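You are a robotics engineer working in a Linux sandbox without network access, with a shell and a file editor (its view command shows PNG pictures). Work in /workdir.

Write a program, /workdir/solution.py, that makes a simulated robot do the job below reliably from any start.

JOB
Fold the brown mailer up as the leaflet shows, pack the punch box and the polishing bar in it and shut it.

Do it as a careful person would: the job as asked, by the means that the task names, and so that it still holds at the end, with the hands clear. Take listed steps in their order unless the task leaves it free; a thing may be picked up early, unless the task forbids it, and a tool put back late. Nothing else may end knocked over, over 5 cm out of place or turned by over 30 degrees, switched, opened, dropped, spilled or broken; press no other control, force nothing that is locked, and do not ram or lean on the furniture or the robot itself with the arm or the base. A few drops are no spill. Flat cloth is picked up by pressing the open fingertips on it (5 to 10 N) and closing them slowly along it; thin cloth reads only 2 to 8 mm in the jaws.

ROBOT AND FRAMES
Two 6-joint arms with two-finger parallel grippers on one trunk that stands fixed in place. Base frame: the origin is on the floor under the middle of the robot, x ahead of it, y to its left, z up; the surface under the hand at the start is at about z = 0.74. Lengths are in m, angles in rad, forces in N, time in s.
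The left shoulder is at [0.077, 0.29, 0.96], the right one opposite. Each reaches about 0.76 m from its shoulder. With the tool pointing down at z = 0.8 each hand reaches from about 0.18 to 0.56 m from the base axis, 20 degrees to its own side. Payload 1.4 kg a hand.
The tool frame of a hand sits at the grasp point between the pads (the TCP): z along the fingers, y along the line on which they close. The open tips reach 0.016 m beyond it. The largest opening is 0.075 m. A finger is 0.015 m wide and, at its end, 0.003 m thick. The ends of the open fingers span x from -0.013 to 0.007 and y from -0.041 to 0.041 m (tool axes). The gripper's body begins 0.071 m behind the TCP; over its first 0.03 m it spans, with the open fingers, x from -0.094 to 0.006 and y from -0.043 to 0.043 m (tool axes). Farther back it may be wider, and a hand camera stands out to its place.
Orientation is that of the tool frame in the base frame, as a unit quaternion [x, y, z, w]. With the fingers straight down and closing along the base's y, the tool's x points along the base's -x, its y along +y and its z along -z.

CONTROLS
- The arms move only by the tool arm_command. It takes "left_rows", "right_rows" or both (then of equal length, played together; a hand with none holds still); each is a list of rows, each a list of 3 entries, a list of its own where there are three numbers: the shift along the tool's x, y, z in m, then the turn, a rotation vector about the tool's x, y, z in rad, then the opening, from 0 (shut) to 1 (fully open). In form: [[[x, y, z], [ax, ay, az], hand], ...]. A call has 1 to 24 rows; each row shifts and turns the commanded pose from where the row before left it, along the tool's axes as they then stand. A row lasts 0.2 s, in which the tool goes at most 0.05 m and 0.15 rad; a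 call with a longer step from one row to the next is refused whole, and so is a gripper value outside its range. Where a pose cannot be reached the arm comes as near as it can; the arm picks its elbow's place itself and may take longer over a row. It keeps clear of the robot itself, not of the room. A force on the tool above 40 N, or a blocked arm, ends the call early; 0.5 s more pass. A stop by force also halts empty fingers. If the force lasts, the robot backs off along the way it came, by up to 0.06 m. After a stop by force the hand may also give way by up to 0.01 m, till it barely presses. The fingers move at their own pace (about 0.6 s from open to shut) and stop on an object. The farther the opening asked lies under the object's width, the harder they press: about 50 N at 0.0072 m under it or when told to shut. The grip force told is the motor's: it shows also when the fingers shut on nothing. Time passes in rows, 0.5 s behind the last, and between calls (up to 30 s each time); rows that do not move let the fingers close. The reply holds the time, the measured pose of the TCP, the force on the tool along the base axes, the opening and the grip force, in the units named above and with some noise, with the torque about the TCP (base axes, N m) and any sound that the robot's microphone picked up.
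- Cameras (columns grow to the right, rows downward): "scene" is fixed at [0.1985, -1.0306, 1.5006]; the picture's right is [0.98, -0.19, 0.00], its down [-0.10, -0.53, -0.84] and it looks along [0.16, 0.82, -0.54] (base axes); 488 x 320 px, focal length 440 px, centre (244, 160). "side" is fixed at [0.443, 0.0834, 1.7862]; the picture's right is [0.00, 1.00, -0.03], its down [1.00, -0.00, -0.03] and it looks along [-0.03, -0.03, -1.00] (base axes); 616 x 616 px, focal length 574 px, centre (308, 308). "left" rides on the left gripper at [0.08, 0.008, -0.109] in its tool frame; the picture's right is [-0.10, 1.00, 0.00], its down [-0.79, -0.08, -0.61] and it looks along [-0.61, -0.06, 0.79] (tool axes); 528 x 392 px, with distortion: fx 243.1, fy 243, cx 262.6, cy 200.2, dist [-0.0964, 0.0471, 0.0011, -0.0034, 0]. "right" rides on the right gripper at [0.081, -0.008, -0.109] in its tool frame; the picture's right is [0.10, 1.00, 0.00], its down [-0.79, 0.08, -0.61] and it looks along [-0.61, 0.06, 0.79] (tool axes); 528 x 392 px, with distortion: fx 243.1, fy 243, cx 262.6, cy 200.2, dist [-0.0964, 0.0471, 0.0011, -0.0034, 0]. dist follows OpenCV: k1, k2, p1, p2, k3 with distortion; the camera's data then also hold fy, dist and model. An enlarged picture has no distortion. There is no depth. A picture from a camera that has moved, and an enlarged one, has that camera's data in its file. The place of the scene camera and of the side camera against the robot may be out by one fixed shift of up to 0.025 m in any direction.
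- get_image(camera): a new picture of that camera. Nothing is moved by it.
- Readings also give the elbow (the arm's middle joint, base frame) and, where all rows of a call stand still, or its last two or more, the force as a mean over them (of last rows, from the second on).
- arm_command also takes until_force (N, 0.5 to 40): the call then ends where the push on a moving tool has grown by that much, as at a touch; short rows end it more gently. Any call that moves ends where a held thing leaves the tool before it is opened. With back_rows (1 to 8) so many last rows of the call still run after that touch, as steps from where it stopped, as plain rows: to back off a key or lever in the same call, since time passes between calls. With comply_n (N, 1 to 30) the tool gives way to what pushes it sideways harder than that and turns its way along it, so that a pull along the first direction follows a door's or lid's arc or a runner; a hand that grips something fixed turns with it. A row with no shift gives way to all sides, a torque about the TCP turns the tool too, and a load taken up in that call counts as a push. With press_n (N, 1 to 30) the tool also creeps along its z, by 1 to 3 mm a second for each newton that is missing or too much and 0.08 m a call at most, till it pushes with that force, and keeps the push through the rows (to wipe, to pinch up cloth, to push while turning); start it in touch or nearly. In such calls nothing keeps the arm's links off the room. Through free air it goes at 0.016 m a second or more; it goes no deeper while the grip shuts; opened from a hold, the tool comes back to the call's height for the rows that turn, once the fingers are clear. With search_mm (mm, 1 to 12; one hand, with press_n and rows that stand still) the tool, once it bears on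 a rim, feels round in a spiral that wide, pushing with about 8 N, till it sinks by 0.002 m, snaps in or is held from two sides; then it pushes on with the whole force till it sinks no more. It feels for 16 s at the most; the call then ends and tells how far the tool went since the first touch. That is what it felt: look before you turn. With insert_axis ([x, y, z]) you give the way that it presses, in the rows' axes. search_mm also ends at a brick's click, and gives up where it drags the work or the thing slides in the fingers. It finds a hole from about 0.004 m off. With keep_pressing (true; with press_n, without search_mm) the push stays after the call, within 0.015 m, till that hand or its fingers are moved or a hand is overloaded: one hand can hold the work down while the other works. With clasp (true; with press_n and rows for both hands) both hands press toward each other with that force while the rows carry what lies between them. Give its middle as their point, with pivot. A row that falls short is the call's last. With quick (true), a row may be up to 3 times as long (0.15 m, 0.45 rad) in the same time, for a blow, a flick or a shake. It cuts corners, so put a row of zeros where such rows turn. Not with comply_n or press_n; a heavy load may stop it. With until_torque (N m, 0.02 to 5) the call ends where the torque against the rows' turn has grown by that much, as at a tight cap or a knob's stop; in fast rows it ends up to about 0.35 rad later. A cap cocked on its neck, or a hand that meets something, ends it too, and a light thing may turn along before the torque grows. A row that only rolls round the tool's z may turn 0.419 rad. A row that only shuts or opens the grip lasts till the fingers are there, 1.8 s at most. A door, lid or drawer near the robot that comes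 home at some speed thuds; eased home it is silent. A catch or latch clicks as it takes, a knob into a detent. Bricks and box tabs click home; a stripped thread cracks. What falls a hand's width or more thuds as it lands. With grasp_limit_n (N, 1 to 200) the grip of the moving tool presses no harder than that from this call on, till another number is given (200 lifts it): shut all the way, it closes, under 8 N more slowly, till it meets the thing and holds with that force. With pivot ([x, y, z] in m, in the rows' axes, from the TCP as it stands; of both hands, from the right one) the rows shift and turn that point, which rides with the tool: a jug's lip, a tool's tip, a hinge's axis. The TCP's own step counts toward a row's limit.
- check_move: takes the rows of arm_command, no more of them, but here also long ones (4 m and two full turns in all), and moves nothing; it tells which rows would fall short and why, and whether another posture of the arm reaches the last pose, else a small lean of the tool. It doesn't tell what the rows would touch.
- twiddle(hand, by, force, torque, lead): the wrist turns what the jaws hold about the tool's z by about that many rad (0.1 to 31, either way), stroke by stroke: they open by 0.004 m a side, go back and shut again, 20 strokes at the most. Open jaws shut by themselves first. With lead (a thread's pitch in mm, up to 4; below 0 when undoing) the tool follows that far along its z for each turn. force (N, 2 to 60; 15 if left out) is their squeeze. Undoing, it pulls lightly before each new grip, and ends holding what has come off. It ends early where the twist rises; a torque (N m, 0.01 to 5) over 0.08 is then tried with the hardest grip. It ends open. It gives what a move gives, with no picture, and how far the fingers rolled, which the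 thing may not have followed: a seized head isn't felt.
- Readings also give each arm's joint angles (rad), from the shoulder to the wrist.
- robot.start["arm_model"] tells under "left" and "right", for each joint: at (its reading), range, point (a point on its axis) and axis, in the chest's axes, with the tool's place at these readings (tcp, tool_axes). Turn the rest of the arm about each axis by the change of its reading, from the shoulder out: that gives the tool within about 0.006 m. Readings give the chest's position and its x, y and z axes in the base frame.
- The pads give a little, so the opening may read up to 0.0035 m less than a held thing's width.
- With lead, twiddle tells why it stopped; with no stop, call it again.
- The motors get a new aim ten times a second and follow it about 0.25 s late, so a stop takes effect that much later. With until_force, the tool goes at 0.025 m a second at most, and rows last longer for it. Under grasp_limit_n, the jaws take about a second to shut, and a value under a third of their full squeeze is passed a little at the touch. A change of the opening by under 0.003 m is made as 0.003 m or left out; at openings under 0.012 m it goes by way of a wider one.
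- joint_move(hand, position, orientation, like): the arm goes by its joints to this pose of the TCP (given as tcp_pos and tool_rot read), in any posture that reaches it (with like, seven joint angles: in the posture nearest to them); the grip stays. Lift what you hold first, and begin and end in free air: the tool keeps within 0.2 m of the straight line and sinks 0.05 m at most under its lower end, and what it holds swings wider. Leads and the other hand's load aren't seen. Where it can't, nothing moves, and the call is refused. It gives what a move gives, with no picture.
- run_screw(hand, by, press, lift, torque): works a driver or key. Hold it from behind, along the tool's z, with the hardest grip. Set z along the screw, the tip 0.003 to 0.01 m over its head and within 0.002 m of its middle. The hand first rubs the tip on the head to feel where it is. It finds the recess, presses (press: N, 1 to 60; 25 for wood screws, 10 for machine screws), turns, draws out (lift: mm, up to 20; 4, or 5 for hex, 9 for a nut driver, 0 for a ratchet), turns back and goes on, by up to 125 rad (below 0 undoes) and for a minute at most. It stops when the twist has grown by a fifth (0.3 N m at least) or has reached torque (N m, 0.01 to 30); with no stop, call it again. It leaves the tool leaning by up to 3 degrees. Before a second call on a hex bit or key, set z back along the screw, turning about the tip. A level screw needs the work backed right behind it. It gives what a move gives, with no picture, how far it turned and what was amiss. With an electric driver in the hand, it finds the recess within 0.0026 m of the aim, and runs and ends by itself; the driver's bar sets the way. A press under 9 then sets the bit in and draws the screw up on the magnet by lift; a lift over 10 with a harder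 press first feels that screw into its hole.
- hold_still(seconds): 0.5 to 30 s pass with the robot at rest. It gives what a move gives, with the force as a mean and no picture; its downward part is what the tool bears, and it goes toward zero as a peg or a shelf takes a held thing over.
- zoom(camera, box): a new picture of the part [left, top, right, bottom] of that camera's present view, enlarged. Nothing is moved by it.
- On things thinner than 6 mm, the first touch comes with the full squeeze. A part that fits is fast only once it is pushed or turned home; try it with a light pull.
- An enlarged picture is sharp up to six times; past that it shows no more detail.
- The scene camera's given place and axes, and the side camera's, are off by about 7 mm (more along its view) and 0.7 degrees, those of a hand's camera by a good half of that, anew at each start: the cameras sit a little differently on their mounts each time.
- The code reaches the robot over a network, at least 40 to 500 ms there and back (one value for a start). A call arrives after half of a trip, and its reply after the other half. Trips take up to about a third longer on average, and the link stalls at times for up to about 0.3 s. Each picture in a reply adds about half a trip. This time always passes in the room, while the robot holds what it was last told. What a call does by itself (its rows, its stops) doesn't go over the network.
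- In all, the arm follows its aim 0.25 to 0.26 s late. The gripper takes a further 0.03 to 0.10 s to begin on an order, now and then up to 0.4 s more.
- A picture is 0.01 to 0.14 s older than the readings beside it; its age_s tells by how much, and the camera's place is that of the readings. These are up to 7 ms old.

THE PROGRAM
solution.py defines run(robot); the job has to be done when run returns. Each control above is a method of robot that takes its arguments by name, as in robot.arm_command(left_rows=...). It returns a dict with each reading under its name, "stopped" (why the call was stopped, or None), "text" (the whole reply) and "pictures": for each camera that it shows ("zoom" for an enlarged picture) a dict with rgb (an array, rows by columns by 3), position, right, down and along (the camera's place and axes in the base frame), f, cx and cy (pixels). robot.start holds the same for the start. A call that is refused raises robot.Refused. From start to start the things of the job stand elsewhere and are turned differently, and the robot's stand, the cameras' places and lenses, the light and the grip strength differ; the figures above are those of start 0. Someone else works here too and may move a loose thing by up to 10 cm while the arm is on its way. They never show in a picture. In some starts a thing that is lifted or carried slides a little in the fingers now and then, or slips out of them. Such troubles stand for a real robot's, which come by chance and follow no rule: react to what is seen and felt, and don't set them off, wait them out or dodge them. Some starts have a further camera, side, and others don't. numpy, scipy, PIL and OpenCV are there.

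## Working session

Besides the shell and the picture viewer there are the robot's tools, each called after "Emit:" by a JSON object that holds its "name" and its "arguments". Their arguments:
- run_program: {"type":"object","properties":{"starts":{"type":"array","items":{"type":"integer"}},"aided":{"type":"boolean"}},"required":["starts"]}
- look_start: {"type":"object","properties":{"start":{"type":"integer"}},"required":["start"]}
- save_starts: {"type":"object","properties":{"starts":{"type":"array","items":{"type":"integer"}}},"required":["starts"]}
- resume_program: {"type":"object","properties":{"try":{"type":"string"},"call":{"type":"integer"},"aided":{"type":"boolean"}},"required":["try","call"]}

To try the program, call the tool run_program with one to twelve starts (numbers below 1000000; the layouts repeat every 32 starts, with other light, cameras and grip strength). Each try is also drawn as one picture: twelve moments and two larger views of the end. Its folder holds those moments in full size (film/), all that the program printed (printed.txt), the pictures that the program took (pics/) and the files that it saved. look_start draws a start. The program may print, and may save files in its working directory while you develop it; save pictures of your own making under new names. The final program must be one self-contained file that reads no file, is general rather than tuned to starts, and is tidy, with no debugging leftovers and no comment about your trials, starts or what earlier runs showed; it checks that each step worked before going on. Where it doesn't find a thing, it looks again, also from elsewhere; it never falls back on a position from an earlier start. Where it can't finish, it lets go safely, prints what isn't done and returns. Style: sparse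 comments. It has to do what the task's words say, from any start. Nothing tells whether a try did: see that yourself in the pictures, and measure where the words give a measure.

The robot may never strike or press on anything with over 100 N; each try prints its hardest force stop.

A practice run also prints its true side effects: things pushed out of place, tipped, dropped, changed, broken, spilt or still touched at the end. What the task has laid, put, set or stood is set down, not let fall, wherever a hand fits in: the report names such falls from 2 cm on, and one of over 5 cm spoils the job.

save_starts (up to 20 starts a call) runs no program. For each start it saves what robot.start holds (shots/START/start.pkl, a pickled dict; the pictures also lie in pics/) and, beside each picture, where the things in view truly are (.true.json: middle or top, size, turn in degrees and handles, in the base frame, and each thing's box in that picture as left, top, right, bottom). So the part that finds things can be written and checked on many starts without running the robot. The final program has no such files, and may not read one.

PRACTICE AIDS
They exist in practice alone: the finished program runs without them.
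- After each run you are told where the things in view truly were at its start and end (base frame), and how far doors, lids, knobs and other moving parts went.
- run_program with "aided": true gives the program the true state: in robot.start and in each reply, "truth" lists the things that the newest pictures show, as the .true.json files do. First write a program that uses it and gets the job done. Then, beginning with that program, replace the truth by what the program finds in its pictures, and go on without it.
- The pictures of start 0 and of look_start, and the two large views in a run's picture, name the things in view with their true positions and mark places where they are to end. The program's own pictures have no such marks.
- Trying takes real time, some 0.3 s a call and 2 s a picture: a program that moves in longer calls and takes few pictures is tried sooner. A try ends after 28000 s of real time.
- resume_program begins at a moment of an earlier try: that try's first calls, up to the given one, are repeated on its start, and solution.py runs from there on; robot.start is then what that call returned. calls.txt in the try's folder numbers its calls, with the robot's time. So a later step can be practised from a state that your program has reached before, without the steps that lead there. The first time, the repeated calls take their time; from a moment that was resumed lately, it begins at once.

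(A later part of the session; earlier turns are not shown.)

```bash
cd /workdir; ls; cat mk.sh; cat dev/base.py
```

```text
cal.pkl
dev
dry.py
geo.py
last.sh
mk.sh
mont.py
old
ortho.py
pics
runs
shots
solution.py
start0
summ.py
t.py
t2.py
t3.py
#!/bin/bash
# mk.sh [-r run call] files...
cd /workdir; RES="RESUME={}"
if [ "$1" = -r ]; then RES=$(python3 - "$2" "$3" <<'P'
import sys,glob,pickle
L=pickle.load(open(glob.glob(f'runs/{sys.argv[1]}*/log.pkl')[0],'rb')); e=[e for e in L if e['state']['n']==int(sys.argv[2])][-1]
pickle.dump(e,open('resume.pkl','wb'))
print(f"class _R(dict):\n    def get(s,k,d): return pickle.loads({pickle.dumps(e['state'])!r})\nRESUME=_R()")
P
); shift 3; else rm -f resume.pkl; fi
(cat dev/base.py dev/kin.py dev/model.py dev/arm.py dev/cal15.py; echo "$RES"; cat dev/rig.py dev/aid.py "$@") > solution.py
import json, pickle, time, re, numpy as np, cv2
from scipy.spatial.transform import Rotation as Rot
np.set_printoptions(precision=4,suppress=True,linewidth=200)
A=lambda *v: np.array(v,float)
def rv(v): return Rot.from_rotvec(v).as_matrix()
def logm(R): return Rot.from_matrix(R).as_rotvec()
def unit(v): v=np.asarray(v,float); return v/np.linalg.norm(v)
DOWN=np.diag([-1.,1,-1]); Z3=np.zeros(3); UP=A(0,0,1)
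def Rz(d): return rv([0,0,np.radians(d)])
def Rx(d): return rv([np.radians(d),0,0])
def Ry(d): return rv([0,np.radians(d),0])
sin=lambda d:np.sin(np.radians(d)); cos=lambda d:np.cos(np.radians(d))
```

```bash
cd /workdir; cat dev/rig.py; cat dev/aid.py; cat dry.py
```

```text
TIP=A(0,0,.016); KP=A(80,80,80,10,10,10); FRIC=A(.3,.55,.55,.06,.05,.05); L,R_='left','right'; OTHER={L:R_,R_:L}
class W:
    def __init__(s,p=None,R=None,g=None,F=None,a=None): s.p,s.R,s.g,s.F,s.a=p,R,g,F,a
def corner(R,n,g=0):
    """From the middle of the fingertips to their corner that lies farthest against the normal n."""
    m=R.T@n; soft=lambda x:np.clip(x/.08,-1,1)
    return R@A(.0015-.0055*soft(m[0]),-(g*.0375+.003)*soft(m[1]),0)
class Rig:
    def __init__(s,robot):
        s.robot=robot; s.log=[]; s.cmd={}; s.nom={}; s.slack={}; s.truth={}; s.hint={}; s.r=robot.start
        for h in SIDE: s.sync(h)
        s.grip={h:min(1,s.r[h+'_opening']/.075) for h in SIDE}; s.n=0
        for k,v in RESUME.get(round(s.r['time'],1),{}).items(): setattr(s,k,v)
        s.take(robot.start,0)
    def take(s,r,n=1):
        if 'left_tcp_pos' in r: s.r=r
        s.n+=n; s.truth={**s.truth,**{t['name'].replace('brown mailer ',''):t for t in r.get('truth',[])}}
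        s.log.append(dict(state=dict(cmd=dict(s.cmd),nom=dict(s.nom),slack=dict(s.slack),grip=dict(s.grip),truth=s.truth,n=s.n),r={k:v for k,v in s.r.items() if k not in('pictures','text')},pics=r.get('pictures'),truth=r.get('truth')))
        if r.get('sound') or 'click' in r.get('text',''): print('SOUND',r.get('sound'),[x for x in r['text'].split('\n') if 'click' in x or 'sound' in x][:2])
        return r
    def pose(s,h): return np.array(s.r[h+'_tcp_pos']),Rot.from_quat(s.r[h+'_tool_rot']).as_matrix()
    def sync(s,h): s.cmd[h]=s.pose(h); s.nom[h]=(*s.tip(h),Z3); s.slack[h]=np.zeros(6)
    def q_of(s,h,tip,R):
        q=true_ik(h,CAL[h],tip-R@TIP,R)
        if q is None: raise RuntimeError(f'no ik {h} {tip}')
        return q
    def at(s,h,q):
        p,R=true_tool(h,CAL[h],q); return p+R@TIP,R
    def tip(s,h): return s.at(h,ik(h,*s.pose(h)))
    def Jt(s,h,q):
        J=jac(h,q); return J[:3]+np.cross(J[3:].T,fk(h,q)[1]@TIP).T
    def rows(s,h,pts):
        out=[]; q0=s.q_of(h,*s.nom[h][:2])
        for p,R,g,F,a in pts:
            q=s.q_of(h,p,R); s.slack[h]=np.clip(s.slack[h]+(q-q0)/.004,-1,1); q0=q
            qc=q+(s.Jt(h,q).T@F+.8*FRIC*s.slack[h])/KP
            if np.any(qc<QLO) or np.any(qc>QHI) or qc[2]<BEND+.1: raise RuntimeError(f'limit {h} {qc.round(2)} {p}')
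            out.append((*fk(h,qc),g,a)); s.nom[h]=(p,R,F)
        return out
    def line(s,h,*wps,v=.03,w=.09,f=3):
        p,R,F=s.nom[h]; g=s.grip[h]; out=[]
        for wp in wps:
            if not isinstance(wp,W): wp=W(wp)
            p1=p if wp.p is None else wp.p; R1=R if wp.R is None else wp.R; F1=F if wp.F is None else np.array(wp.F,float); g=g if wp.g is None else wp.g
            d=logm(R.T@R1); n=int(np.ceil(max(1,np.linalg.norm(p1-p)/v,np.linalg.norm(d)/w,np.linalg.norm(F1-F)/f)-1e-6))
            out+=[(p+(p1-p)*k/n,R@rv(d*k/n),g,F+(F1-F)*k/n,wp.a if k==n else None) for k in range(1,n+1)]; p,R,F=p1,R1,F1
        s.grip[h]=g; return s.rows(h,out)
    def swing(s,h,tip,R,g=None):
        q0=s.q_of(h,*s.nom[h][:2]); q1=s.q_of(h,tip,R); n=max(1,int(np.abs(q1-q0).max()/.115)); s.grip[h]=g=s.grip[h] if g is None else g
        while True:
            P=[s.at(h,q0+(q1-q0)*k/n) for k in range(n+1)]
            if all(np.linalg.norm(a[0]-c[0])<.036 and np.linalg.norm(logm(a[1].T@c[1]))<.115 for a,c in zip(P,P[1:])): return s.rows(h,[(*x,g,Z3,None) for x in P[1:]])
            n+=1
    def play(s,**paths):
        n=max(len(v) for v in paths.values()); paths={h:v+[v[-1]]*(n-len(v)) for h,v in paths.items()}
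        for i in range(0,n,24):
            a={}; s.hint=[[v[k][3] for v in paths.values()] for k in range(i,min(n,i+24))]
            for h,v in paths.items():
                p,R=s.cmd[h]; rows=[]
                for p1,R1,g,_ in v[i:i+24]:
                    rows.append([(R.T@(p1-p)).tolist(),logm(R.T@R1).tolist(),float(g)]); p,R=p1,R1
                a[h+'_rows']=rows; s.cmd[h]=(p,R)
            r=s.take(s.robot.arm_command(**a))
            if r['stopped']:
                for h in SIDE: s.sync(h)
                raise RuntimeError('STOP '+r['stopped'])
        return r
    def go(s,h,*wps,**kw): return s.play(**{h:s.line(h,*wps,**kw)})
    def run(s,h,rows): return s.play(**{h:rows})
    def wait(s,t): s.take(s.robot.hold_still(seconds=t))
    def pic(s,cam): return s.take(s.robot.get_image(camera=cam))['pictures'][cam]
    def zoom_at(s,c,name,P,half):
        u,v=c.project(P); k=c.f[0]*half/np.linalg.norm(P-c.p); Wd,H=c.size; kx=k*Wd/H
        return s.take(s.robot.zoom(camera=name,box=[int(max(0,u-kx)),int(max(0,v-k)),int(min(Wd,u+kx)),int(min(H,v+k))]))['pictures']['zoom']
    def force(s,h):
        q=ik(h,*s.pose(h)); tau=KP*(ik(h,*s.cmd[h])-q)
        return np.linalg.lstsq(s.Jt(h,q).T/FRIC[:,None],tau/FRIC,rcond=None)[0]
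    def save(s): pickle.dump(s.log,open('log.pkl','wb'))
LONG={'front':'front wall','back':'back wall','lid':'lid','tuck':'tuck flap'}
for n_,w_ in(('L','left'),('R','right')): LONG.update({k+n_:w_+' '+v for k,v in dict(fear='front ear',bear='back ear',outer='outer wall',top='wall top',inner='inner wall',wing='lid wing').items()})
class Box:
    def __init__(s,b):
        t=b.truth['brown mailer']; s.c=A(*t['centre'][:2],.74); s.yaw=t['yaw']; s.R=Rz(s.yaw); s.u,s.v,s.z=s.R.T; s.tilt=t['tilt']
        s.a={k:b.truth[v]['now'] if v in b.truth else 0 for k,v in LONG.items()}
    def P(s,u,v,z): return s.c+s.R@A(u,v,z)/1e3
    def D(s,u,v,z): return s.R@A(u,v,z)
    def tool(s,h,az,lean,roll=0):
        m=-SIDE[h]; return Rz(s.yaw+90+m*az)@Ry(-lean)@DOWN@Rz(m*roll)
def show(b,B,tag,*hs):
    N=Box(b); x=f"#{b.n} {tag} box{((N.c-B.c)@B.R*1e3)[:2].round(0)}{N.yaw:.0f}"+(f" tilt{N.tilt}" if N.tilt else '')
    last=getattr(b,'shown',{}); x+=' '+' '.join(f"{k}={v:.0f}" for k,v in N.a.items() if abs(v-last.get(k,0))>1.5); b.shown={k:v if abs(v-last.get(k,0))>1.5 else last.get(k,0) for k,v in N.a.items()}
    for h in hs: x+=f" |{h[0]} {((b.tip(h)[0]-B.c)@B.R*1e3).round(0)} e{((b.tip(h)[0]-b.nom[h][0])@B.R*1e3).round(0)} F{(b.force(h)@B.R).round(1)}"
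    print(re.sub(' +',' ',x.replace('. ',' ').replace('.]',']')).replace('[ ','['))
def run(robot):
    b=Rig(robot)
    try: main(b)
    except RuntimeError as e:
        if DRY: raise
        print('ERR',e)
    finally: b.save()
DRY=False
"""Kinematic dry run of solution.py with clearances: dry.py [start] [dx]"""
import sys,os,pickle,json,glob,io,contextlib,numpy as np
from scipy.spatial import cKDTree
n=sys.argv[1] if len(sys.argv)>1 else '15'
G={}; exec(compile(open('solution.py').read(),'solution.py','exec'),G); globals().update({k:G[k] for k in('rv','Rot','A','ik','fk','margin','PANELS','NAMES','HINGES','place','inside','LONG','SIDE','true_tool','CAL')})
G['DRY']=True; G['KP']=G['KP']*1e6
if len(sys.argv)>2: G['EDGE']=float(sys.argv[2])
def shell(x,y,z,d=9):
    g=np.stack(np.meshgrid(*[np.linspace(a,b,max(2,int((b-a)/d)+1)) for a,b in(x,y,z)],indexing='ij'),-1)
    m=np.ones(g.shape[:3],bool); m[1:-1,1:-1,1:-1]=False; return g[m]
FIN=[]
for z in np.arange(16,-59,-3.):
    x0=np.interp(-z,(-16,10,30,45,50),(-4,-27,-44,-69,-90)); t=np.interp(-z,(-16,10,30,48),(3,6,13.5,20))
    for x in np.linspace(x0,7,int((7-x0)/5)+2): FIN+=[(x,0,z),(x,t*(1 if x>-30 else .6),z)]
FIN=np.array(FIN)
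RIGID=np.vstack([shell((-94,7),(-42,42),(-101,-60)),[(-43+30*np.cos(a),30*np.sin(a),z) for a in np.arange(0,6.28,.35) for z in range(-200,-100,10)],shell((0,70),(-10,10),(-128,-116)),shell((66,106),(-26,26),(-138,-106))])
def cloud(h,p,R,o):
    q=ik(h,p,R); pt,Rt=true_tool(h,CAL[h],q); f=FIN+[0,o*500,0]; X=np.vstack([f,f*[1,-1,1],RIGID])/1e3
    S,E,J,W,_,_=fk(h,q,True); d=pt-p
    arm=np.array([a+(c-a)*t+d for a,c in((W,J),(J,E)) for t in np.linspace(0,1,8)])
    return pt+X@Rt.T,X[:,2],arm
def panel_dist(X,Rs,ts):
    out={}
    for i,k in enumerate(NAMES):
        Y=(X-ts[i])@Rs[i]; poly=PANELS[k][3]; Y=Y[(np.abs(Y[:,2])<.012)&(Y[:,:2]>poly.min(0)-.01).all(1)&(Y[:,:2]<poly.max(0)+.01).all(1)]
        if not len(Y): continue
        a=poly[:,None]; e=np.roll(poly,-1,0)[:,None]-a; t=np.clip(((Y[:,:2]-a)*e).sum(2)/(e*e).sum(2),0,1)
        d=np.where(inside(poly,Y[:,:2]),0,np.linalg.norm(Y[:,:2]-a-t[...,None]*e,axis=2).min(0))
        out[k]=(np.hypot(d,np.maximum(np.abs(Y[:,2])-.0015,0))).min()
    return out
class Mock:
    def __init__(s):
        s.start=pickle.load(open(f'shots/{n}/start.pkl','rb')); T={}
        for f in glob.glob(f'shots/{n}/pics/*.true.json'):
            d=json.load(open(f))
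            for t in (d if isinstance(d,list) else d['things']): T[t['name']]=t
        if os.path.exists('resume.pkl'):
            e=pickle.load(open('resume.pkl','rb')); s.start.update(e['r']); T={t['name']:t for t in e['state']['truth'].values()}
            for h,(p,R,F) in e['state']['nom'].items(): pass
        for k,v in LONG.items(): T.setdefault('brown mailer '+v,{'name':'brown mailer '+v,'now':0})
        s.T=T; s.start['truth']=list(T.values()); s.r={k:v for k,v in s.start.items() if k!='pictures'}; s.r['stopped']=None; s.n=0
    def hint(s,a):
        for k,v in (a or {}).items():
            if k=='pose': s.T['brown mailer'].update(centre=[v[0],v[1],.741],yaw=v[2])
            else: s.T['brown mailer '+LONG[k]]['now']=v
    def arm_command(s,left_rows=None,right_rows=None,**kw):
        b=sys._getframe(1).f_locals['s']; s.n+=1; bad={}
        if not hasattr(s,'P'): s.P={h:(b.log[0]['state']['cmd'][h]) for h in SIDE}
        def note(k,d,lim):
            if d<lim: bad[k]=min(bad.get(k,9),d)
        for i in range(len(left_rows or right_rows)):
            for a in b.hint[i]: s.hint(a)
            for h,rows in(('left',left_rows),('right',right_rows)):
                if not rows: continue
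                d,w,g=rows[i]; p,R=s.P[h]; assert np.linalg.norm(d)<=.05 and np.linalg.norm(w)<=.15,(d,w)
                s.P[h]=p,R=p+R@d,R@rv(w); s.r[h+'_tcp_pos']=p.tolist(); s.r[h+'_tool_rot']=Rot.from_matrix(R).as_quat().tolist(); s.r[h+'_opening']=g*.075
                note(h[0]+' joint(mrad)',margin(h,p,R),.08)
            C={h:cloud(h,*s.P[h],s.r[h+'_opening']) for h in SIDE}; (a,_,aa),(c,_,ca)=C.values()
            note('HANDS',min(cKDTree(a).query(c,distance_upper_bound=.03)[0].min(),cKDTree(np.vstack([a,aa])).query(ca)[0].min()-.045,cKDTree(aa).query(c)[0].min()-.045,cKDTree(aa).query(ca)[0].min()-.09),.015)
            m=s.T['brown mailer']; Rs,ts=place((*m['centre'][:2],np.radians(m['yaw'])),np.radians([s.T['brown mailer '+LONG[k]]['now'] for k in HINGES]))
            for h,(X,z,arm) in C.items():
                on=X[(z<-.012)&(X[:,0]>G.get('EDGE',0)-.005)]
                if len(on): note(h[0]+' table',on[:,2].min()-.74,.008)
                for k,d in panel_dist(X[z<-.02],Rs,ts).items(): note(h[0]+' BODY-'+k,d,.005)
                for k,d in panel_dist(X[(z>=-.02)&(z<.005)],Rs,ts).items(): note(h[0]+' fin-'+k,d,.0006)
            s.r['time']+=.2
        s.r['time']+=.7
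        if bad: print(f'call {s.n} {line()}:',', '.join(f'{k} {v*1e3:.0f}' for k,v in bad.items()),file=sys.stderr)
        return dict(s.r)
    def get_image(s,camera): return dict(s.r,pictures={camera:s.start['pictures'][camera]})
    def zoom(s,camera,box): return dict(s.r,pictures={'zoom':s.start['pictures'][camera]})
    def hold_still(s,seconds): s.r['time']+=seconds; return dict(s.r)
OFF=open('solution.py').read().split('DRY=False\n')[0].count('\n')+1
def line():
    f=sys._getframe(); o=[]
    while f:
        if f.f_code.co_filename=='solution.py' and f.f_lineno>OFF: o.append(f'{f.f_code.co_name}:{f.f_lineno-OFF}')
        f=f.f_back
    return '<'.join(o[:2])
G['Rig'].save=lambda s:None
m=Mock()
try:
    with contextlib.redirect_stdout(io.StringIO()): G['run'](m)
    print('dry ok',m.n,'calls',round(m.r['time']),'s')
except RuntimeError as e:
    import traceback; print('FAIL',e,[f'{f.name}:{f.lineno-OFF}' for f in traceback.extract_tb(e.__traceback__) if f.filename=='solution.py' and f.lineno>OFF])
```

```bash
cd /workdir; cat dev/kin.py dev/model.py dev/arm.py dev/cal15.py
```

```text
SIDE={'left':1,'right':-1}
QLO=A(-2.583,-1.536,.035,-1.536,.035,-2.059); QHI=A(3.019,2.059,3.054,1.536,3.107,2.059)
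UPPER,FORE,BEND,WRIST,TOOL=.264,.2522,.2402,.074,A(.0438,0,.1665)
def shoulder(h): return A(.06,.3*SIDE[h],.96)
def fk(h,q,links=False):
    s=SIDE[h]; a=-s*q[0]; e=A(np.cos(a),np.sin(a),0); n=A(-e[1],e[0],0); Z=A(0,0,1)
    d=lambda t:e*np.sin(t)+Z*np.cos(t)
    S=shoulder(h)+.02*e; E=S+UPPER*d(q[1]); J=E+FORE*d(q[1]+q[2]-BEND); t=q[1]+q[2]+q[3]; W=J+WRIST*d(t)
    k=d(t-np.pi/2)
    R=np.stack([-k,n,d(t)],1)@rv([-s*(q[4]-np.pi/2),0,0])@rv([0,0,-s*q[5]])
    if links: return S,E,J,W,W+R@TOOL,R
    return W+R@TOOL,R
def ik(h,p,R):
    s=SIDE[h]; W=np.asarray(p)-R@TOOL-shoulder(h); a=np.arctan2(W[1],W[0])
    e=A(np.cos(a),np.sin(a),0); n=A(-e[1],e[0],0); z=R[:,2]
    q5=np.pi/2+s*np.arcsin(np.clip(z@n,-1,1)); t=np.arctan2(z@e,z[2])%(2*np.pi)
    r=np.hypot(W[0],W[1])-.02-WRIST*np.sin(t); hh=W[2]-WRIST*np.cos(t); L=np.hypot(r,hh)
    c=(L*L-UPPER**2-FORE**2)/(2*UPPER*FORE)
    if abs(c)>1: return None
    b=np.arccos(c); q2=np.arctan2(r,hh)-np.arctan2(FORE*np.sin(b),UPPER+FORE*c)
    k=e*np.sin(t-np.pi/2)+A(0,0,np.cos(t-np.pi/2)); y=np.cross(z,-k)
    return A(-s*a,q2,b+BEND,t-q2-b-BEND,q5,-s*np.arctan2(R[:,0]@y,R[:,0]@-k))
def margin(h,p,R):
    q=ik(h,p,R)
    return -9 if q is None else min(np.min(q-QLO),np.min(QHI-q),q[2]-BEND-.15)
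def jac(h,q):
    p,R=fk(h,q); J=np.zeros((6,6))
    for i in range(6):
        d=np.zeros(6); d[i]=1e-5; p1,R1=fk(h,q+d); J[:3,i]=(p1-p)/1e-5; J[3:,i]=logm(R1@R.T)/1e-5
    return J
def mirror(half): return half+[(-u,v) for u,v in half[::-1]]
def build_panels():
    """name: (parent, hinge point, hinge axis, outline) of the flat blank, in mm."""
    ear=[(75,50),(114,50),(117.5,53.5),(117.5,87.7),(93.5,102.5),(75,103.5)]
    notch=[(-11,-106.3),(-9.5,-100.8),(-5.5,-96.8),(0,-95.5)]
    P={'floor':(None,None,None,mirror([(78,-47.5),(78,47.5)])),
       'front':('floor',(0,-47.5),(-1,0),mirror([(-u,v) for u,v in notch[:3][::-1]]+[(75,-106.3),(75,-47.5)])),
       'back':('floor',(0,47.5),(1,0),mirror([(75,47.5),(75,106.5)])),
       'lid':('back',(0,106.5),(1,0),mirror([(67,106.5),(67,198)])),
       'tuck':('lid',(0,198),(1,0),mirror([(62,198),(62,229.5),(59.3,239.5),(52,246.8),(42,249.5)]))}
    for n,s in(('R',1),('L',-1)):
        side={'fear':('front',75,[(u,-v) for u,v in ear]),'bear':('back',75,ear),
              'outer':('floor',78,[(78,-48.6),(137.3,-48.6),(137.3,48.6),(78,48.6)]),
              'top':('outer'+n,137.3,[(137.3,-44.3),(144.2,-44.3),(144.2,44.3),(137.3,44.3)]),
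              'inner':('top'+n,144.2,[(144.2,-44.3),(200.7,-41.5),(200.7,41.5),(144.2,44.3)]),
              'wing':('lid',67,[(67,107.5),(84.5,112),(101,125),(116.3,146.5),(116.3,172.5),(67,190)])}
        for k,(parent,u,poly) in side.items(): P[k+n]=(parent,(s*u,0),(0,-s),[(s*a,c) for a,c in poly])
    out={}
    for k,(parent,at,axis,poly) in P.items():
        poly=np.array(poly,float)/1e3
        if np.sum(poly[:,0]*np.roll(poly[:,1],-1)-poly[:,1]*np.roll(poly[:,0],-1))<0: poly=poly[::-1]
        out[k]=(parent,at and A(*at,0)/1e3,axis and A(*axis,0),poly)
    return out
PANELS=build_panels(); NAMES=list(PANELS); HINGES=NAMES[1:]; HALF=.0015; TABLE=.74
def inside(poly,X,grow=0):
    a=poly[:,None]; c=np.roll(poly,-1,0)[:,None]; dy=c[...,1]-a[...,1]
    hit=((a[...,1]>X[:,1])!=(c[...,1]>X[:,1]))&(X[:,0]<a[...,0]+(X[:,1]-a[...,1])*(c[...,0]-a[...,0])/np.where(dy==0,1,dy))
    return hit.sum(0)%2==1
def edge_samples(step=.005):
    rows=[]
    for i,(k,(_,_,_,poly)) in enumerate(PANELS.items()):
        loops=[poly]
        if k=='floor': loops+=[A((s*71.3-2.4,-11),(s*71.3-2.4,11),(s*71.3+2.4,11),(s*71.3+2.4,-11))/1e3 for s in(1,-1)]
        for loop in loops:
            for a,c in zip(loop,np.roll(loop,-1,0)):
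                L=np.linalg.norm(c-a); t=(c-a)/L; n=max(1,int(round(L/step)))
                for x in a+(c-a)*((np.arange(n)+.5)/n)[:,None]:
                    o=(x+A(t[1],-t[0])*.0004)[None]
                    crease=any(inside(q[3],o)[0] for kk,q in PANELS.items() if kk!=k)
                    tab=k[:5]=='inner' and abs(x[0])>.2 and abs(x[1])<.012
                    if not tab: rows.append((i,*x,*t,crease))
    r=np.array(rows); z=np.zeros((len(r),1))
    return r[:,0].astype(int),np.hstack([r[:,1:3],z]),np.hstack([r[:,3:5],z]),r[:,5]>0
E_PANEL,E_POINT,E_DIR,E_CREASE=edge_samples()
def place(pose,angles):
    """Rotation and shift of each panel in the base frame."""
    Rs=[rv([0,0,pose[2]])]; ts=[A(pose[0],pose[1],TABLE+HALF)]
    for k,a in zip(HINGES,angles):
        parent,at,axis,_=PANELS[k]; j=NAMES.index(parent); r=rv(axis*a)
        Rs.append(Rs[j]@r); ts.append(ts[j]+Rs[j]@(at-r@at))
    return np.array(Rs),np.array(ts)
class Cam:
    def __init__(s,pic):
        s.p=np.array(pic['position']); s.R=Rot.from_matrix(np.stack([pic['right'],pic['down'],pic['along']],1)).as_matrix()
        s.f=A(pic['f'],pic.get('fy',pic['f'])); s.c=A(pic['cx'],pic['cy'])-.5; s.dist=pic.get('dist'); s.rgb=pic['rgb']; s.size=A(*s.rgb.shape[1::-1])
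    def pixel(s,X):
        z=np.maximum(X[...,2:],1e-3); m=X[...,:2]/z
        if s.dist is not None:
            k1,k2,p1,p2,_=s.dist; x,y=m[...,0],m[...,1]; r=np.minimum(x*x+y*y,4); g=1+k1*r+k2*r*r
            m=np.stack([x*g+2*p1*x*y+p2*(r+2*x*x),y*g+p1*(r+2*y*y)+2*p2*x*y],-1)
        return m*s.f+s.c
    def project(s,X): return s.pixel((X-s.p)@s.R)
def hidden(X,eye,Rs,ts,own=None,gap=.002):
    """Which of the points X lie behind a panel, and which have a panel behind them."""
    front=np.zeros(len(X),bool); behind=front.copy(); L=np.linalg.norm(X-eye,axis=1)
    for i,k in enumerate(NAMES):
        e=(eye-ts[i])@Rs[i]; d=(X-eye)@Rs[i]; t=(np.sign(e[2])*HALF-e[2])/np.where(np.abs(d[:,2])<1e-9,1e-9,d[:,2])
        hit=inside(PANELS[k][3],e[:2]+t[:,None]*d[:,:2])&(t>0)
        if own is not None: hit&=own!=i
        front|=hit&((1-t)*L>gap); behind|=hit&((1-t)*L<=gap)
    return front,behind
MOUNT={'left':(A(.080,.008,-.109),rv(np.radians([-28.45,-31.38,91.8]))),'right':(A(.080,-.008,-.1085),rv(np.radians([-30.58,-27.72,81.1])))}
def true_tool(h,c,q):
    p,R=fk(h,q+c[:6]); r=rv(c[9:12]); S=shoulder(h)
    return S+c[6:9]+r@(p-S),r@R
def true_ik(h,c,p,R):
    r=rv(c[9:12]).T; S=shoulder(h); q=ik(h,S+r@(p-S-c[6:9]),r@R)
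    return None if q is None else q-c[:6]
def true_cam(h,c,q):
    p,R=true_tool(h,c,q); return p+R@(MOUNT[h][0]+c[12:15]),R@rv(c[15:18])@MOUNT[h][1]
def cam_q(h,p,R):
    R=R@MOUNT[h][1].T; return ik(h,p-R@MOUNT[h][0],R)
def tip_points(s): return A(*[(x,s*(37.5+y),z) for x,z,t in((7,16,2.6),(-4,16,2.6),(7,-8,6),(-25,-8,6)) for y in(0,t)])/1e3
def finger_tips(h,cam,rgb):
    """Pixels of the two open fingertips in a hand's picture."""
    g=cv2.resize(rgb.max(2).astype('f4'),None,fx=4,fy=4,interpolation=cv2.INTER_LINEAR); out=[]
    for s in(-1,1):
        uv=cam.pixel((tip_points(s)-MOUNT[h][0])@MOUNT[h][1]); u,v=np.round((uv[0]+.5)*4).astype(int)
        m=np.zeros((104,120),'u1'); cv2.fillConvexPoly(m,cv2.convexHull(np.round(((uv+.5)*4-.5-[u-60,v-24])*16).astype('i4')),1,shift=4)
        k=np.ones((13,13),'u1'); inner=(m-cv2.erode(m,k)).astype('f4'); outer=(cv2.dilate(m,k)-m).astype('f4')
        w=g[v-124:v+180,u-160:u+160]; dark=np.percentile(w,4); w=np.clip((w-dark-20)/110,0,1).astype('f4')
        score=cv2.matchTemplate(w,outer/outer.sum()-inner/inner.sum(),cv2.TM_CCORR); _,best,_,at=cv2.minMaxLoc(score)
        if best<.4: return None
        out.append(uv[0]+(A(*at)-100)/4)
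    return np.array(out)
CAL={h:np.array(v) for h,v in {'left': [-0.00096, -0.00112, 0.0163, -0.03421, -0.00977, 0.08013, -0.00472, 0.00344, 0.00102, 0.00871, -0.00992, 0.00013, 0.00451, -0.00134, -0.00601, 0.00513, -0.00183, -0.00206], 'right': [-0.00482, 0.01405, 0.01044, 0.00627, -0.01284, -0.02703, 0.0035, 0.0026, 0.00265, -0.0089, -0.01806, -0.00068, 0.00207, 0.00247, -0.01137, -0.0028, -0.0048, -0.00146]}.items()}
```

```bash
cd /workdir; ls runs shots/15 shots/15/pics pics start0/pics; cat mont.py last.sh; cat old/e7.py | head -80
```

```text
pics:
a.png
side0.png
side1.png
side2.png
side3.png

runs:
003_start29
004_start0
006_start8
007_start8
008_start15
009_start15
010_start15
011_start15
012_start15
013_start15
014_start15
015_start15
016_start15
017_start15
018_start15
019_start15
020_start15
021_start15
022_start15
023_start15

shots/15:
pics
start.pkl

shots/15/pics:
000_left.json
000_left.png
000_left.true.json
000_right.json
000_right.png
000_right.true.json
000_scene.json
000_scene.png
000_scene.true.json
000_side.json
000_side.png
000_side.true.json

start0/pics:
000_left.json
000_left.png
000_right.json
000_right.png
000_scene.json
000_scene.png
000_side.json
000_side.png
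import sys,cv2,numpy as np,glob
# mont.py cols width files...
c=int(sys.argv[1]); w=int(sys.argv[2]); fs=sys.argv[3:]
ims=[cv2.imread(f) for f in fs]; ims=[cv2.resize(i,(w,int(i.shape[0]*w/i.shape[1])),interpolation=cv2.INTER_AREA if w<i.shape[1] else cv2.INTER_CUBIC) for i in ims]
for i,f in zip(ims,fs): cv2.putText(i,f.split('/')[-1][:-4],(3,16),0,.55,(0,0,255),2)
rows=[]
for k in range(0,len(ims),c):
    r=ims[k:k+c]; h=max(i.shape[0] for i in r)
    r=[np.pad(i,((0,h-i.shape[0]),(0,0),(0,0))) for i in r]; r=np.hstack(r); rows.append(np.pad(r,((0,0),(0,c*w-r.shape[1]),(0,0))))
cv2.imwrite('/workdir/pics/a.png',np.vstack(rows))
R=$(ls -d /workdir/runs/* | tail -1); echo $R; date +%T; cut -c1-${1:-220} $R/printed.txt
def run(robot):
    b=TBot(robot); b.cams=robot.start['pictures']; B=b.B=Box(b); L,Rr='left','right'
    b.tj(L,A(.3,.4,1.0),DOWN,0); b.pic('side')
    RL=frame(B.D(.7,0,-.7),x=B.D(-1,0,0))
    b.tj(L,B.P(15,-75,50),RL,0); b.t(L,B.P(15,-75,14),v=.015); b.t(L,W(B.P(15,-75,8),F=B.D(3,0,-22)),v=.005,f=4); b.show('hold',L)
    V=-72; up=lambda:b.truth['right front ear']['now']
    R=frame(B.D(-.14,0,-1),x=B.D(0,-1,0)); P=lambda u,z:B.P(u+3,V,z)
    b.tj(Rr,P(123,40),R,0); b.t(Rr,P(123,8),v=.01); b.t(Rr,P(123,-2),v=.005); b.t(Rr,P(107,-1),v=.004); b.show('edge',Rr)
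    b.t(Rr,W(P(117,-1),F=B.D(-9,0,-3)),v=.005); b.show('edge',Rr)
    def E(a,N,T): a=np.radians(a); c,s=np.cos(a),np.sin(a); return W(P(75+42.5*c,42.5*s-1),F=B.D(-N*c-T*s,0,-N*s+T*c))
    for aa in((3,10,17),(24,31),(38,45),(52,60)):
        b.t(Rr,*[E(a,9 if a<50 else 7,min(2.3,a*.14)) for a in aa],v=.005); b.show(f'up {aa}',Rr)
    b.t(Rr,E(50,5,0),E(40,3,0),E(35,0,0),P(130,25),v=.01,f=3); b.show('free',Rr); b.t(Rr,P(122,5),v=.01)
    def arc(a,r=34): a=np.radians(a); return B.P(75+r*np.cos(a)+4*np.sin(a),V,r*np.sin(a)-4*np.cos(a)+2)
    a0=20
    for a,wait in((60,0),(60,8),(90,0),(90,8),(90,0),(120,0),(120,8),(150,0),(150,8),(180,0),(180,8)):
        b.t(Rr,*[W(arc(x),F=2.5*B.D(-np.sin(np.radians(x)),0,np.cos(np.radians(x)))*min(1,(x-a0)/20)) for x in np.arange(a0,a+1,10)],v=.007); b.show(f'{a}',Rr)
        if wait: b.take(robot.hold_still(seconds=wait)); b.show('  wait',Rr)
        a0=max(10,up()*.4//10*10-10)
        b.t(Rr,*[W(arc(x),F=Z3) for x in np.arange(a,a0-1,-10)],v=.01); b.show(f'  back')
        if up()<3: break
    b.take(robot.hold_still(seconds=20)); b.show('20s')
    b.save()
```

View /workdir/shots/15/pics/000_side.png

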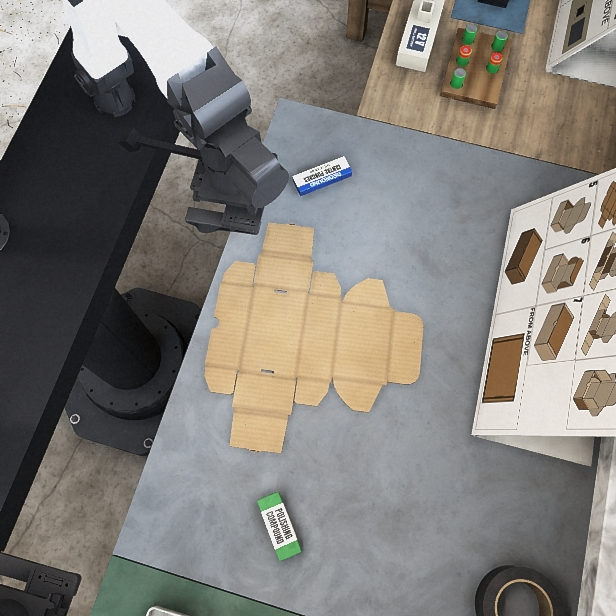

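```bash
cd /workdir; cut -c1-200 runs/023_start15/printed.txt; cat shots/15/pics/000_side.true.json | head -c 2500
```

```text
hold box[0 0]-82 |l [7 -84 1] e[-8 -9 -7] F[3.9 0 -21.8]
edge box[0 0]-82 |r [118 -73 1] e[8 -1 2] F[-2.1 -0.2 -2.4]
edge box[0 0]-82 |r [116 -72 2] e[-4 -0 3] F[-8.7 0.2 -2.8]
up (3, 10, 17) box[0 0]-82 rfe=12 |r [114 -72 11] e[-4 -0 -0] F[-8.2 0.1 1.3]
up (24, 31) box[0 0]-82 rfe=21 |r [113 -72 17] e[-2 -0 -4] F[-8.2 -0.1 0.5]
up (38, 45) box[0 0]-82 rfe=33 |r [109 -72 25] e[1 -0 -4] F[-7.8 -0.2 -1.6]
up (52, 60) box[0 0]-82 rfe=43 |r [105 -72 32] e[5 0 -4] F[-6 -0.2 -2.4]
free box[0 0]-82 rfe=18 |r [135 -72 24] e[2 -0 -1] F[-0.3 0.1 1.1]
60 box[0 0]-82 rfe=62 |r [95 -70 35] e[-0 2 6] F[-3.1 0.1 0.1]
 back box[0 0]-82 rfe=12
60 box[0 0]-82 rfe=65 |r [94 -71 36] e[-1 1 6] F[-2.5 0.1 -0.3]
 wait box[0 0]-82 rfe=66 |r [93 -71 36] e[-3 1 6] F[-2.4 0.1 -0.4]
 back box[0 0]-82 rfe=15
90 box[0 0]-82 rfe=95 |r [73 -71 39] e[-6 1 3] F[-1.6 -0.3 -0.2]
 back box[0 0]-82 rfe=36
90 box[0 0]-82 rfe=98 |r [71 -70 39] e[-8 2 3] F[-1.2 0 -0.9]
 wait box[0 0]-82 rfe=99 |r [70 -70 39] e[-9 2 3] F[-1.2 -0 -0.8]
 back box[0 0]-82 rfe=57
90 box[0 0]-82 rfe=101 |r [68 -69 41] e[-11 3 5] F[-1.1 -0.1 -1.1]
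 back box[0 0]-82 rfe=58
120 box[0 0]-82 rfe=124 |r [55 -70 35] e[-7 2 1] F[-1 -0.2 -2 ]
 back box[0 0]-82 rfe=64
120 box[0 0]-82 rfe=124 |r [54 -70 35] e[-8 2 2] F[-0.9 -0 -2.4]
 wait box[0 0]-82 rfe=125 |r [53 -70 35] e[-8 2 2] F[-0.9 -0 -2.4]
 back box[0 0]-82 rfe=74
150 box[0 0]-82 rfe=130 |r [52 -69 30] e[4 3 7] F[-2.7 0.1 -8 ]
 back box[0 0]-82 rfe=75
150 box[0 0]-82 rfe=130 |r [52 -69 30] e[4 3 7] F[-2.7 0 -7.8]
 wait box[0 0]-82 rfe=131 |r [52 -69 29] e[4 3 7] F[-2.8 0 -7.6]
 back box[0 0]-82 rfe=77
180 box[0 0]-82 rfe=172 |r [47 -69 7] e[6 3 1] F[-1.6 -0.1 -4.8]
 back box[0 0]-82 rfe=92
180 box[0 0]-82 rfe=172 |r [48 -69 7] e[7 3 1] F[-1.5 -0.2 -5 ]
 wait box[0 0]-82 rfe=172 |r [48 -69 7] e[7 3 1] F[-1.5 -0.2 -5.1]
 back box[0 0]-82 rfe=103
20s box[0 0]-82 rfe=103
{"time_s": 0.0, "things": [{"name": "brown mailer", "centre": [0.432, 0.01, 0.741], "size": [0.156, 0.095, 0.003], "yaw": -82.0, "tilt": 0, "foot_top_z": [0.74, 0.743], "box": [238, 285, 309, 379]}, {"name": "punch box", "centre": [0.43, 0.319, 0.748], "size": [0.105, 0.036, 0.017], "yaw": -140.0, "tilt": 0, "foot_top_z": [0.74, 0.757], "box": [293, 157, 352, 196]}, {"name": "brown mailer inside", "top": [0.436, 0.011, 0.743], "size": [0.112, 0.068], "yaw": -82.0}, {"name": "polishing bar", "centre": [0.533, -0.288, 0.748], "size": [0.095, 0.036, 0.017], "yaw": -51.0, "tilt": 0, "foot_top_z": [0.74, 0.757], "box": [257, 492, 302, 561]}, {"name": "brown mailer left front ear", "centre": [0.343, 0.093, 0.741], "handles": [[0.345, 0.109, 0.741]], "moves": "turns", "axis": [0.99, 0.15, 0.0], "pivot": [0.344, 0.073, 0.741], "now": -0.0, "shut_open": [90.0, 0.0], "box": [222, 261, 256, 286]}, {"name": "brown mailer left outer wall", "centre": [0.416, 0.117, 0.741], "moves": "turns", "axis": [0.99, 0.15, 0.0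], "pivot": [0.421, 0.087, 0.741], "now": -0.0, "shut_open": [90.0, 0.0], "box": [254, 254, 314, 292]}, {"name": "brown mailer left wall top", "centre": [0.411, 0.149, 0.741], "moves": "turns", "axis": [0.99, 0.15, 0.0], "pivot": [0.412, 0.146, 0.741], "now": -0.0, "shut_open": [90.0, 0.0], "box": [261, 251, 312, 260]}, {"name": "brown mailer left inner wall", "centre": [0.407, 0.181, 0.741], "handles": [[0.404, 0.202, 0.741]], "moves": "turns", "axis": [0.99, 0.15, 0.0], "pivot": [0.411, 0.153, 0.741], "now": -0.0, "shut_open": [90.0, 0.0], "box": [262, 222, 314, 257]}, {"name": "brown mailer front wall", "centre": [0.356, -0.001, 0.741], "moves": "turns", "axis": [-0.15, 0.99, 0.0], "pivot": [0.385, 0.003, 0.741], "now": 0.0, "shut_open": [90.0, 0.0], "box": [205, 282, 254, 370]}, {"name": "brown mailer left back ear", "centre": [0.493, 0.116, 0.741], "handles": [[0.487, 0.13, 0.741]], "moves": "turns", "axis": [0.99, 0.15, 0.0], "pivot": [0.498, 0.096, 0.741], "now": 0.0, "shut_open": [90.0, 0.0], "box": [310, 271, 341, 297]}, {"name": "brown mailer right front ear", "centre": [0.372, -0.096, 0.741], "handles": [[0.378, -0.11, 0.741]], "moves": "turns", "axis": [-0.99, -0.15, 0.0], "pivot": [0.366, -0.076, 0.741], "now": -0.0, "shut_open": [90.0, 0.0], "box": [204, 365, 237, 395]}, {"name": "brown mailer back wall", "centre": [0.509, 0.021, 0.741], "moves": "turns", "axis": [0.15, -0.99, 0.0], "pivot": [0.479, 0.017, 0.741], "now": -0.0, "shut_open": [90.0,
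```

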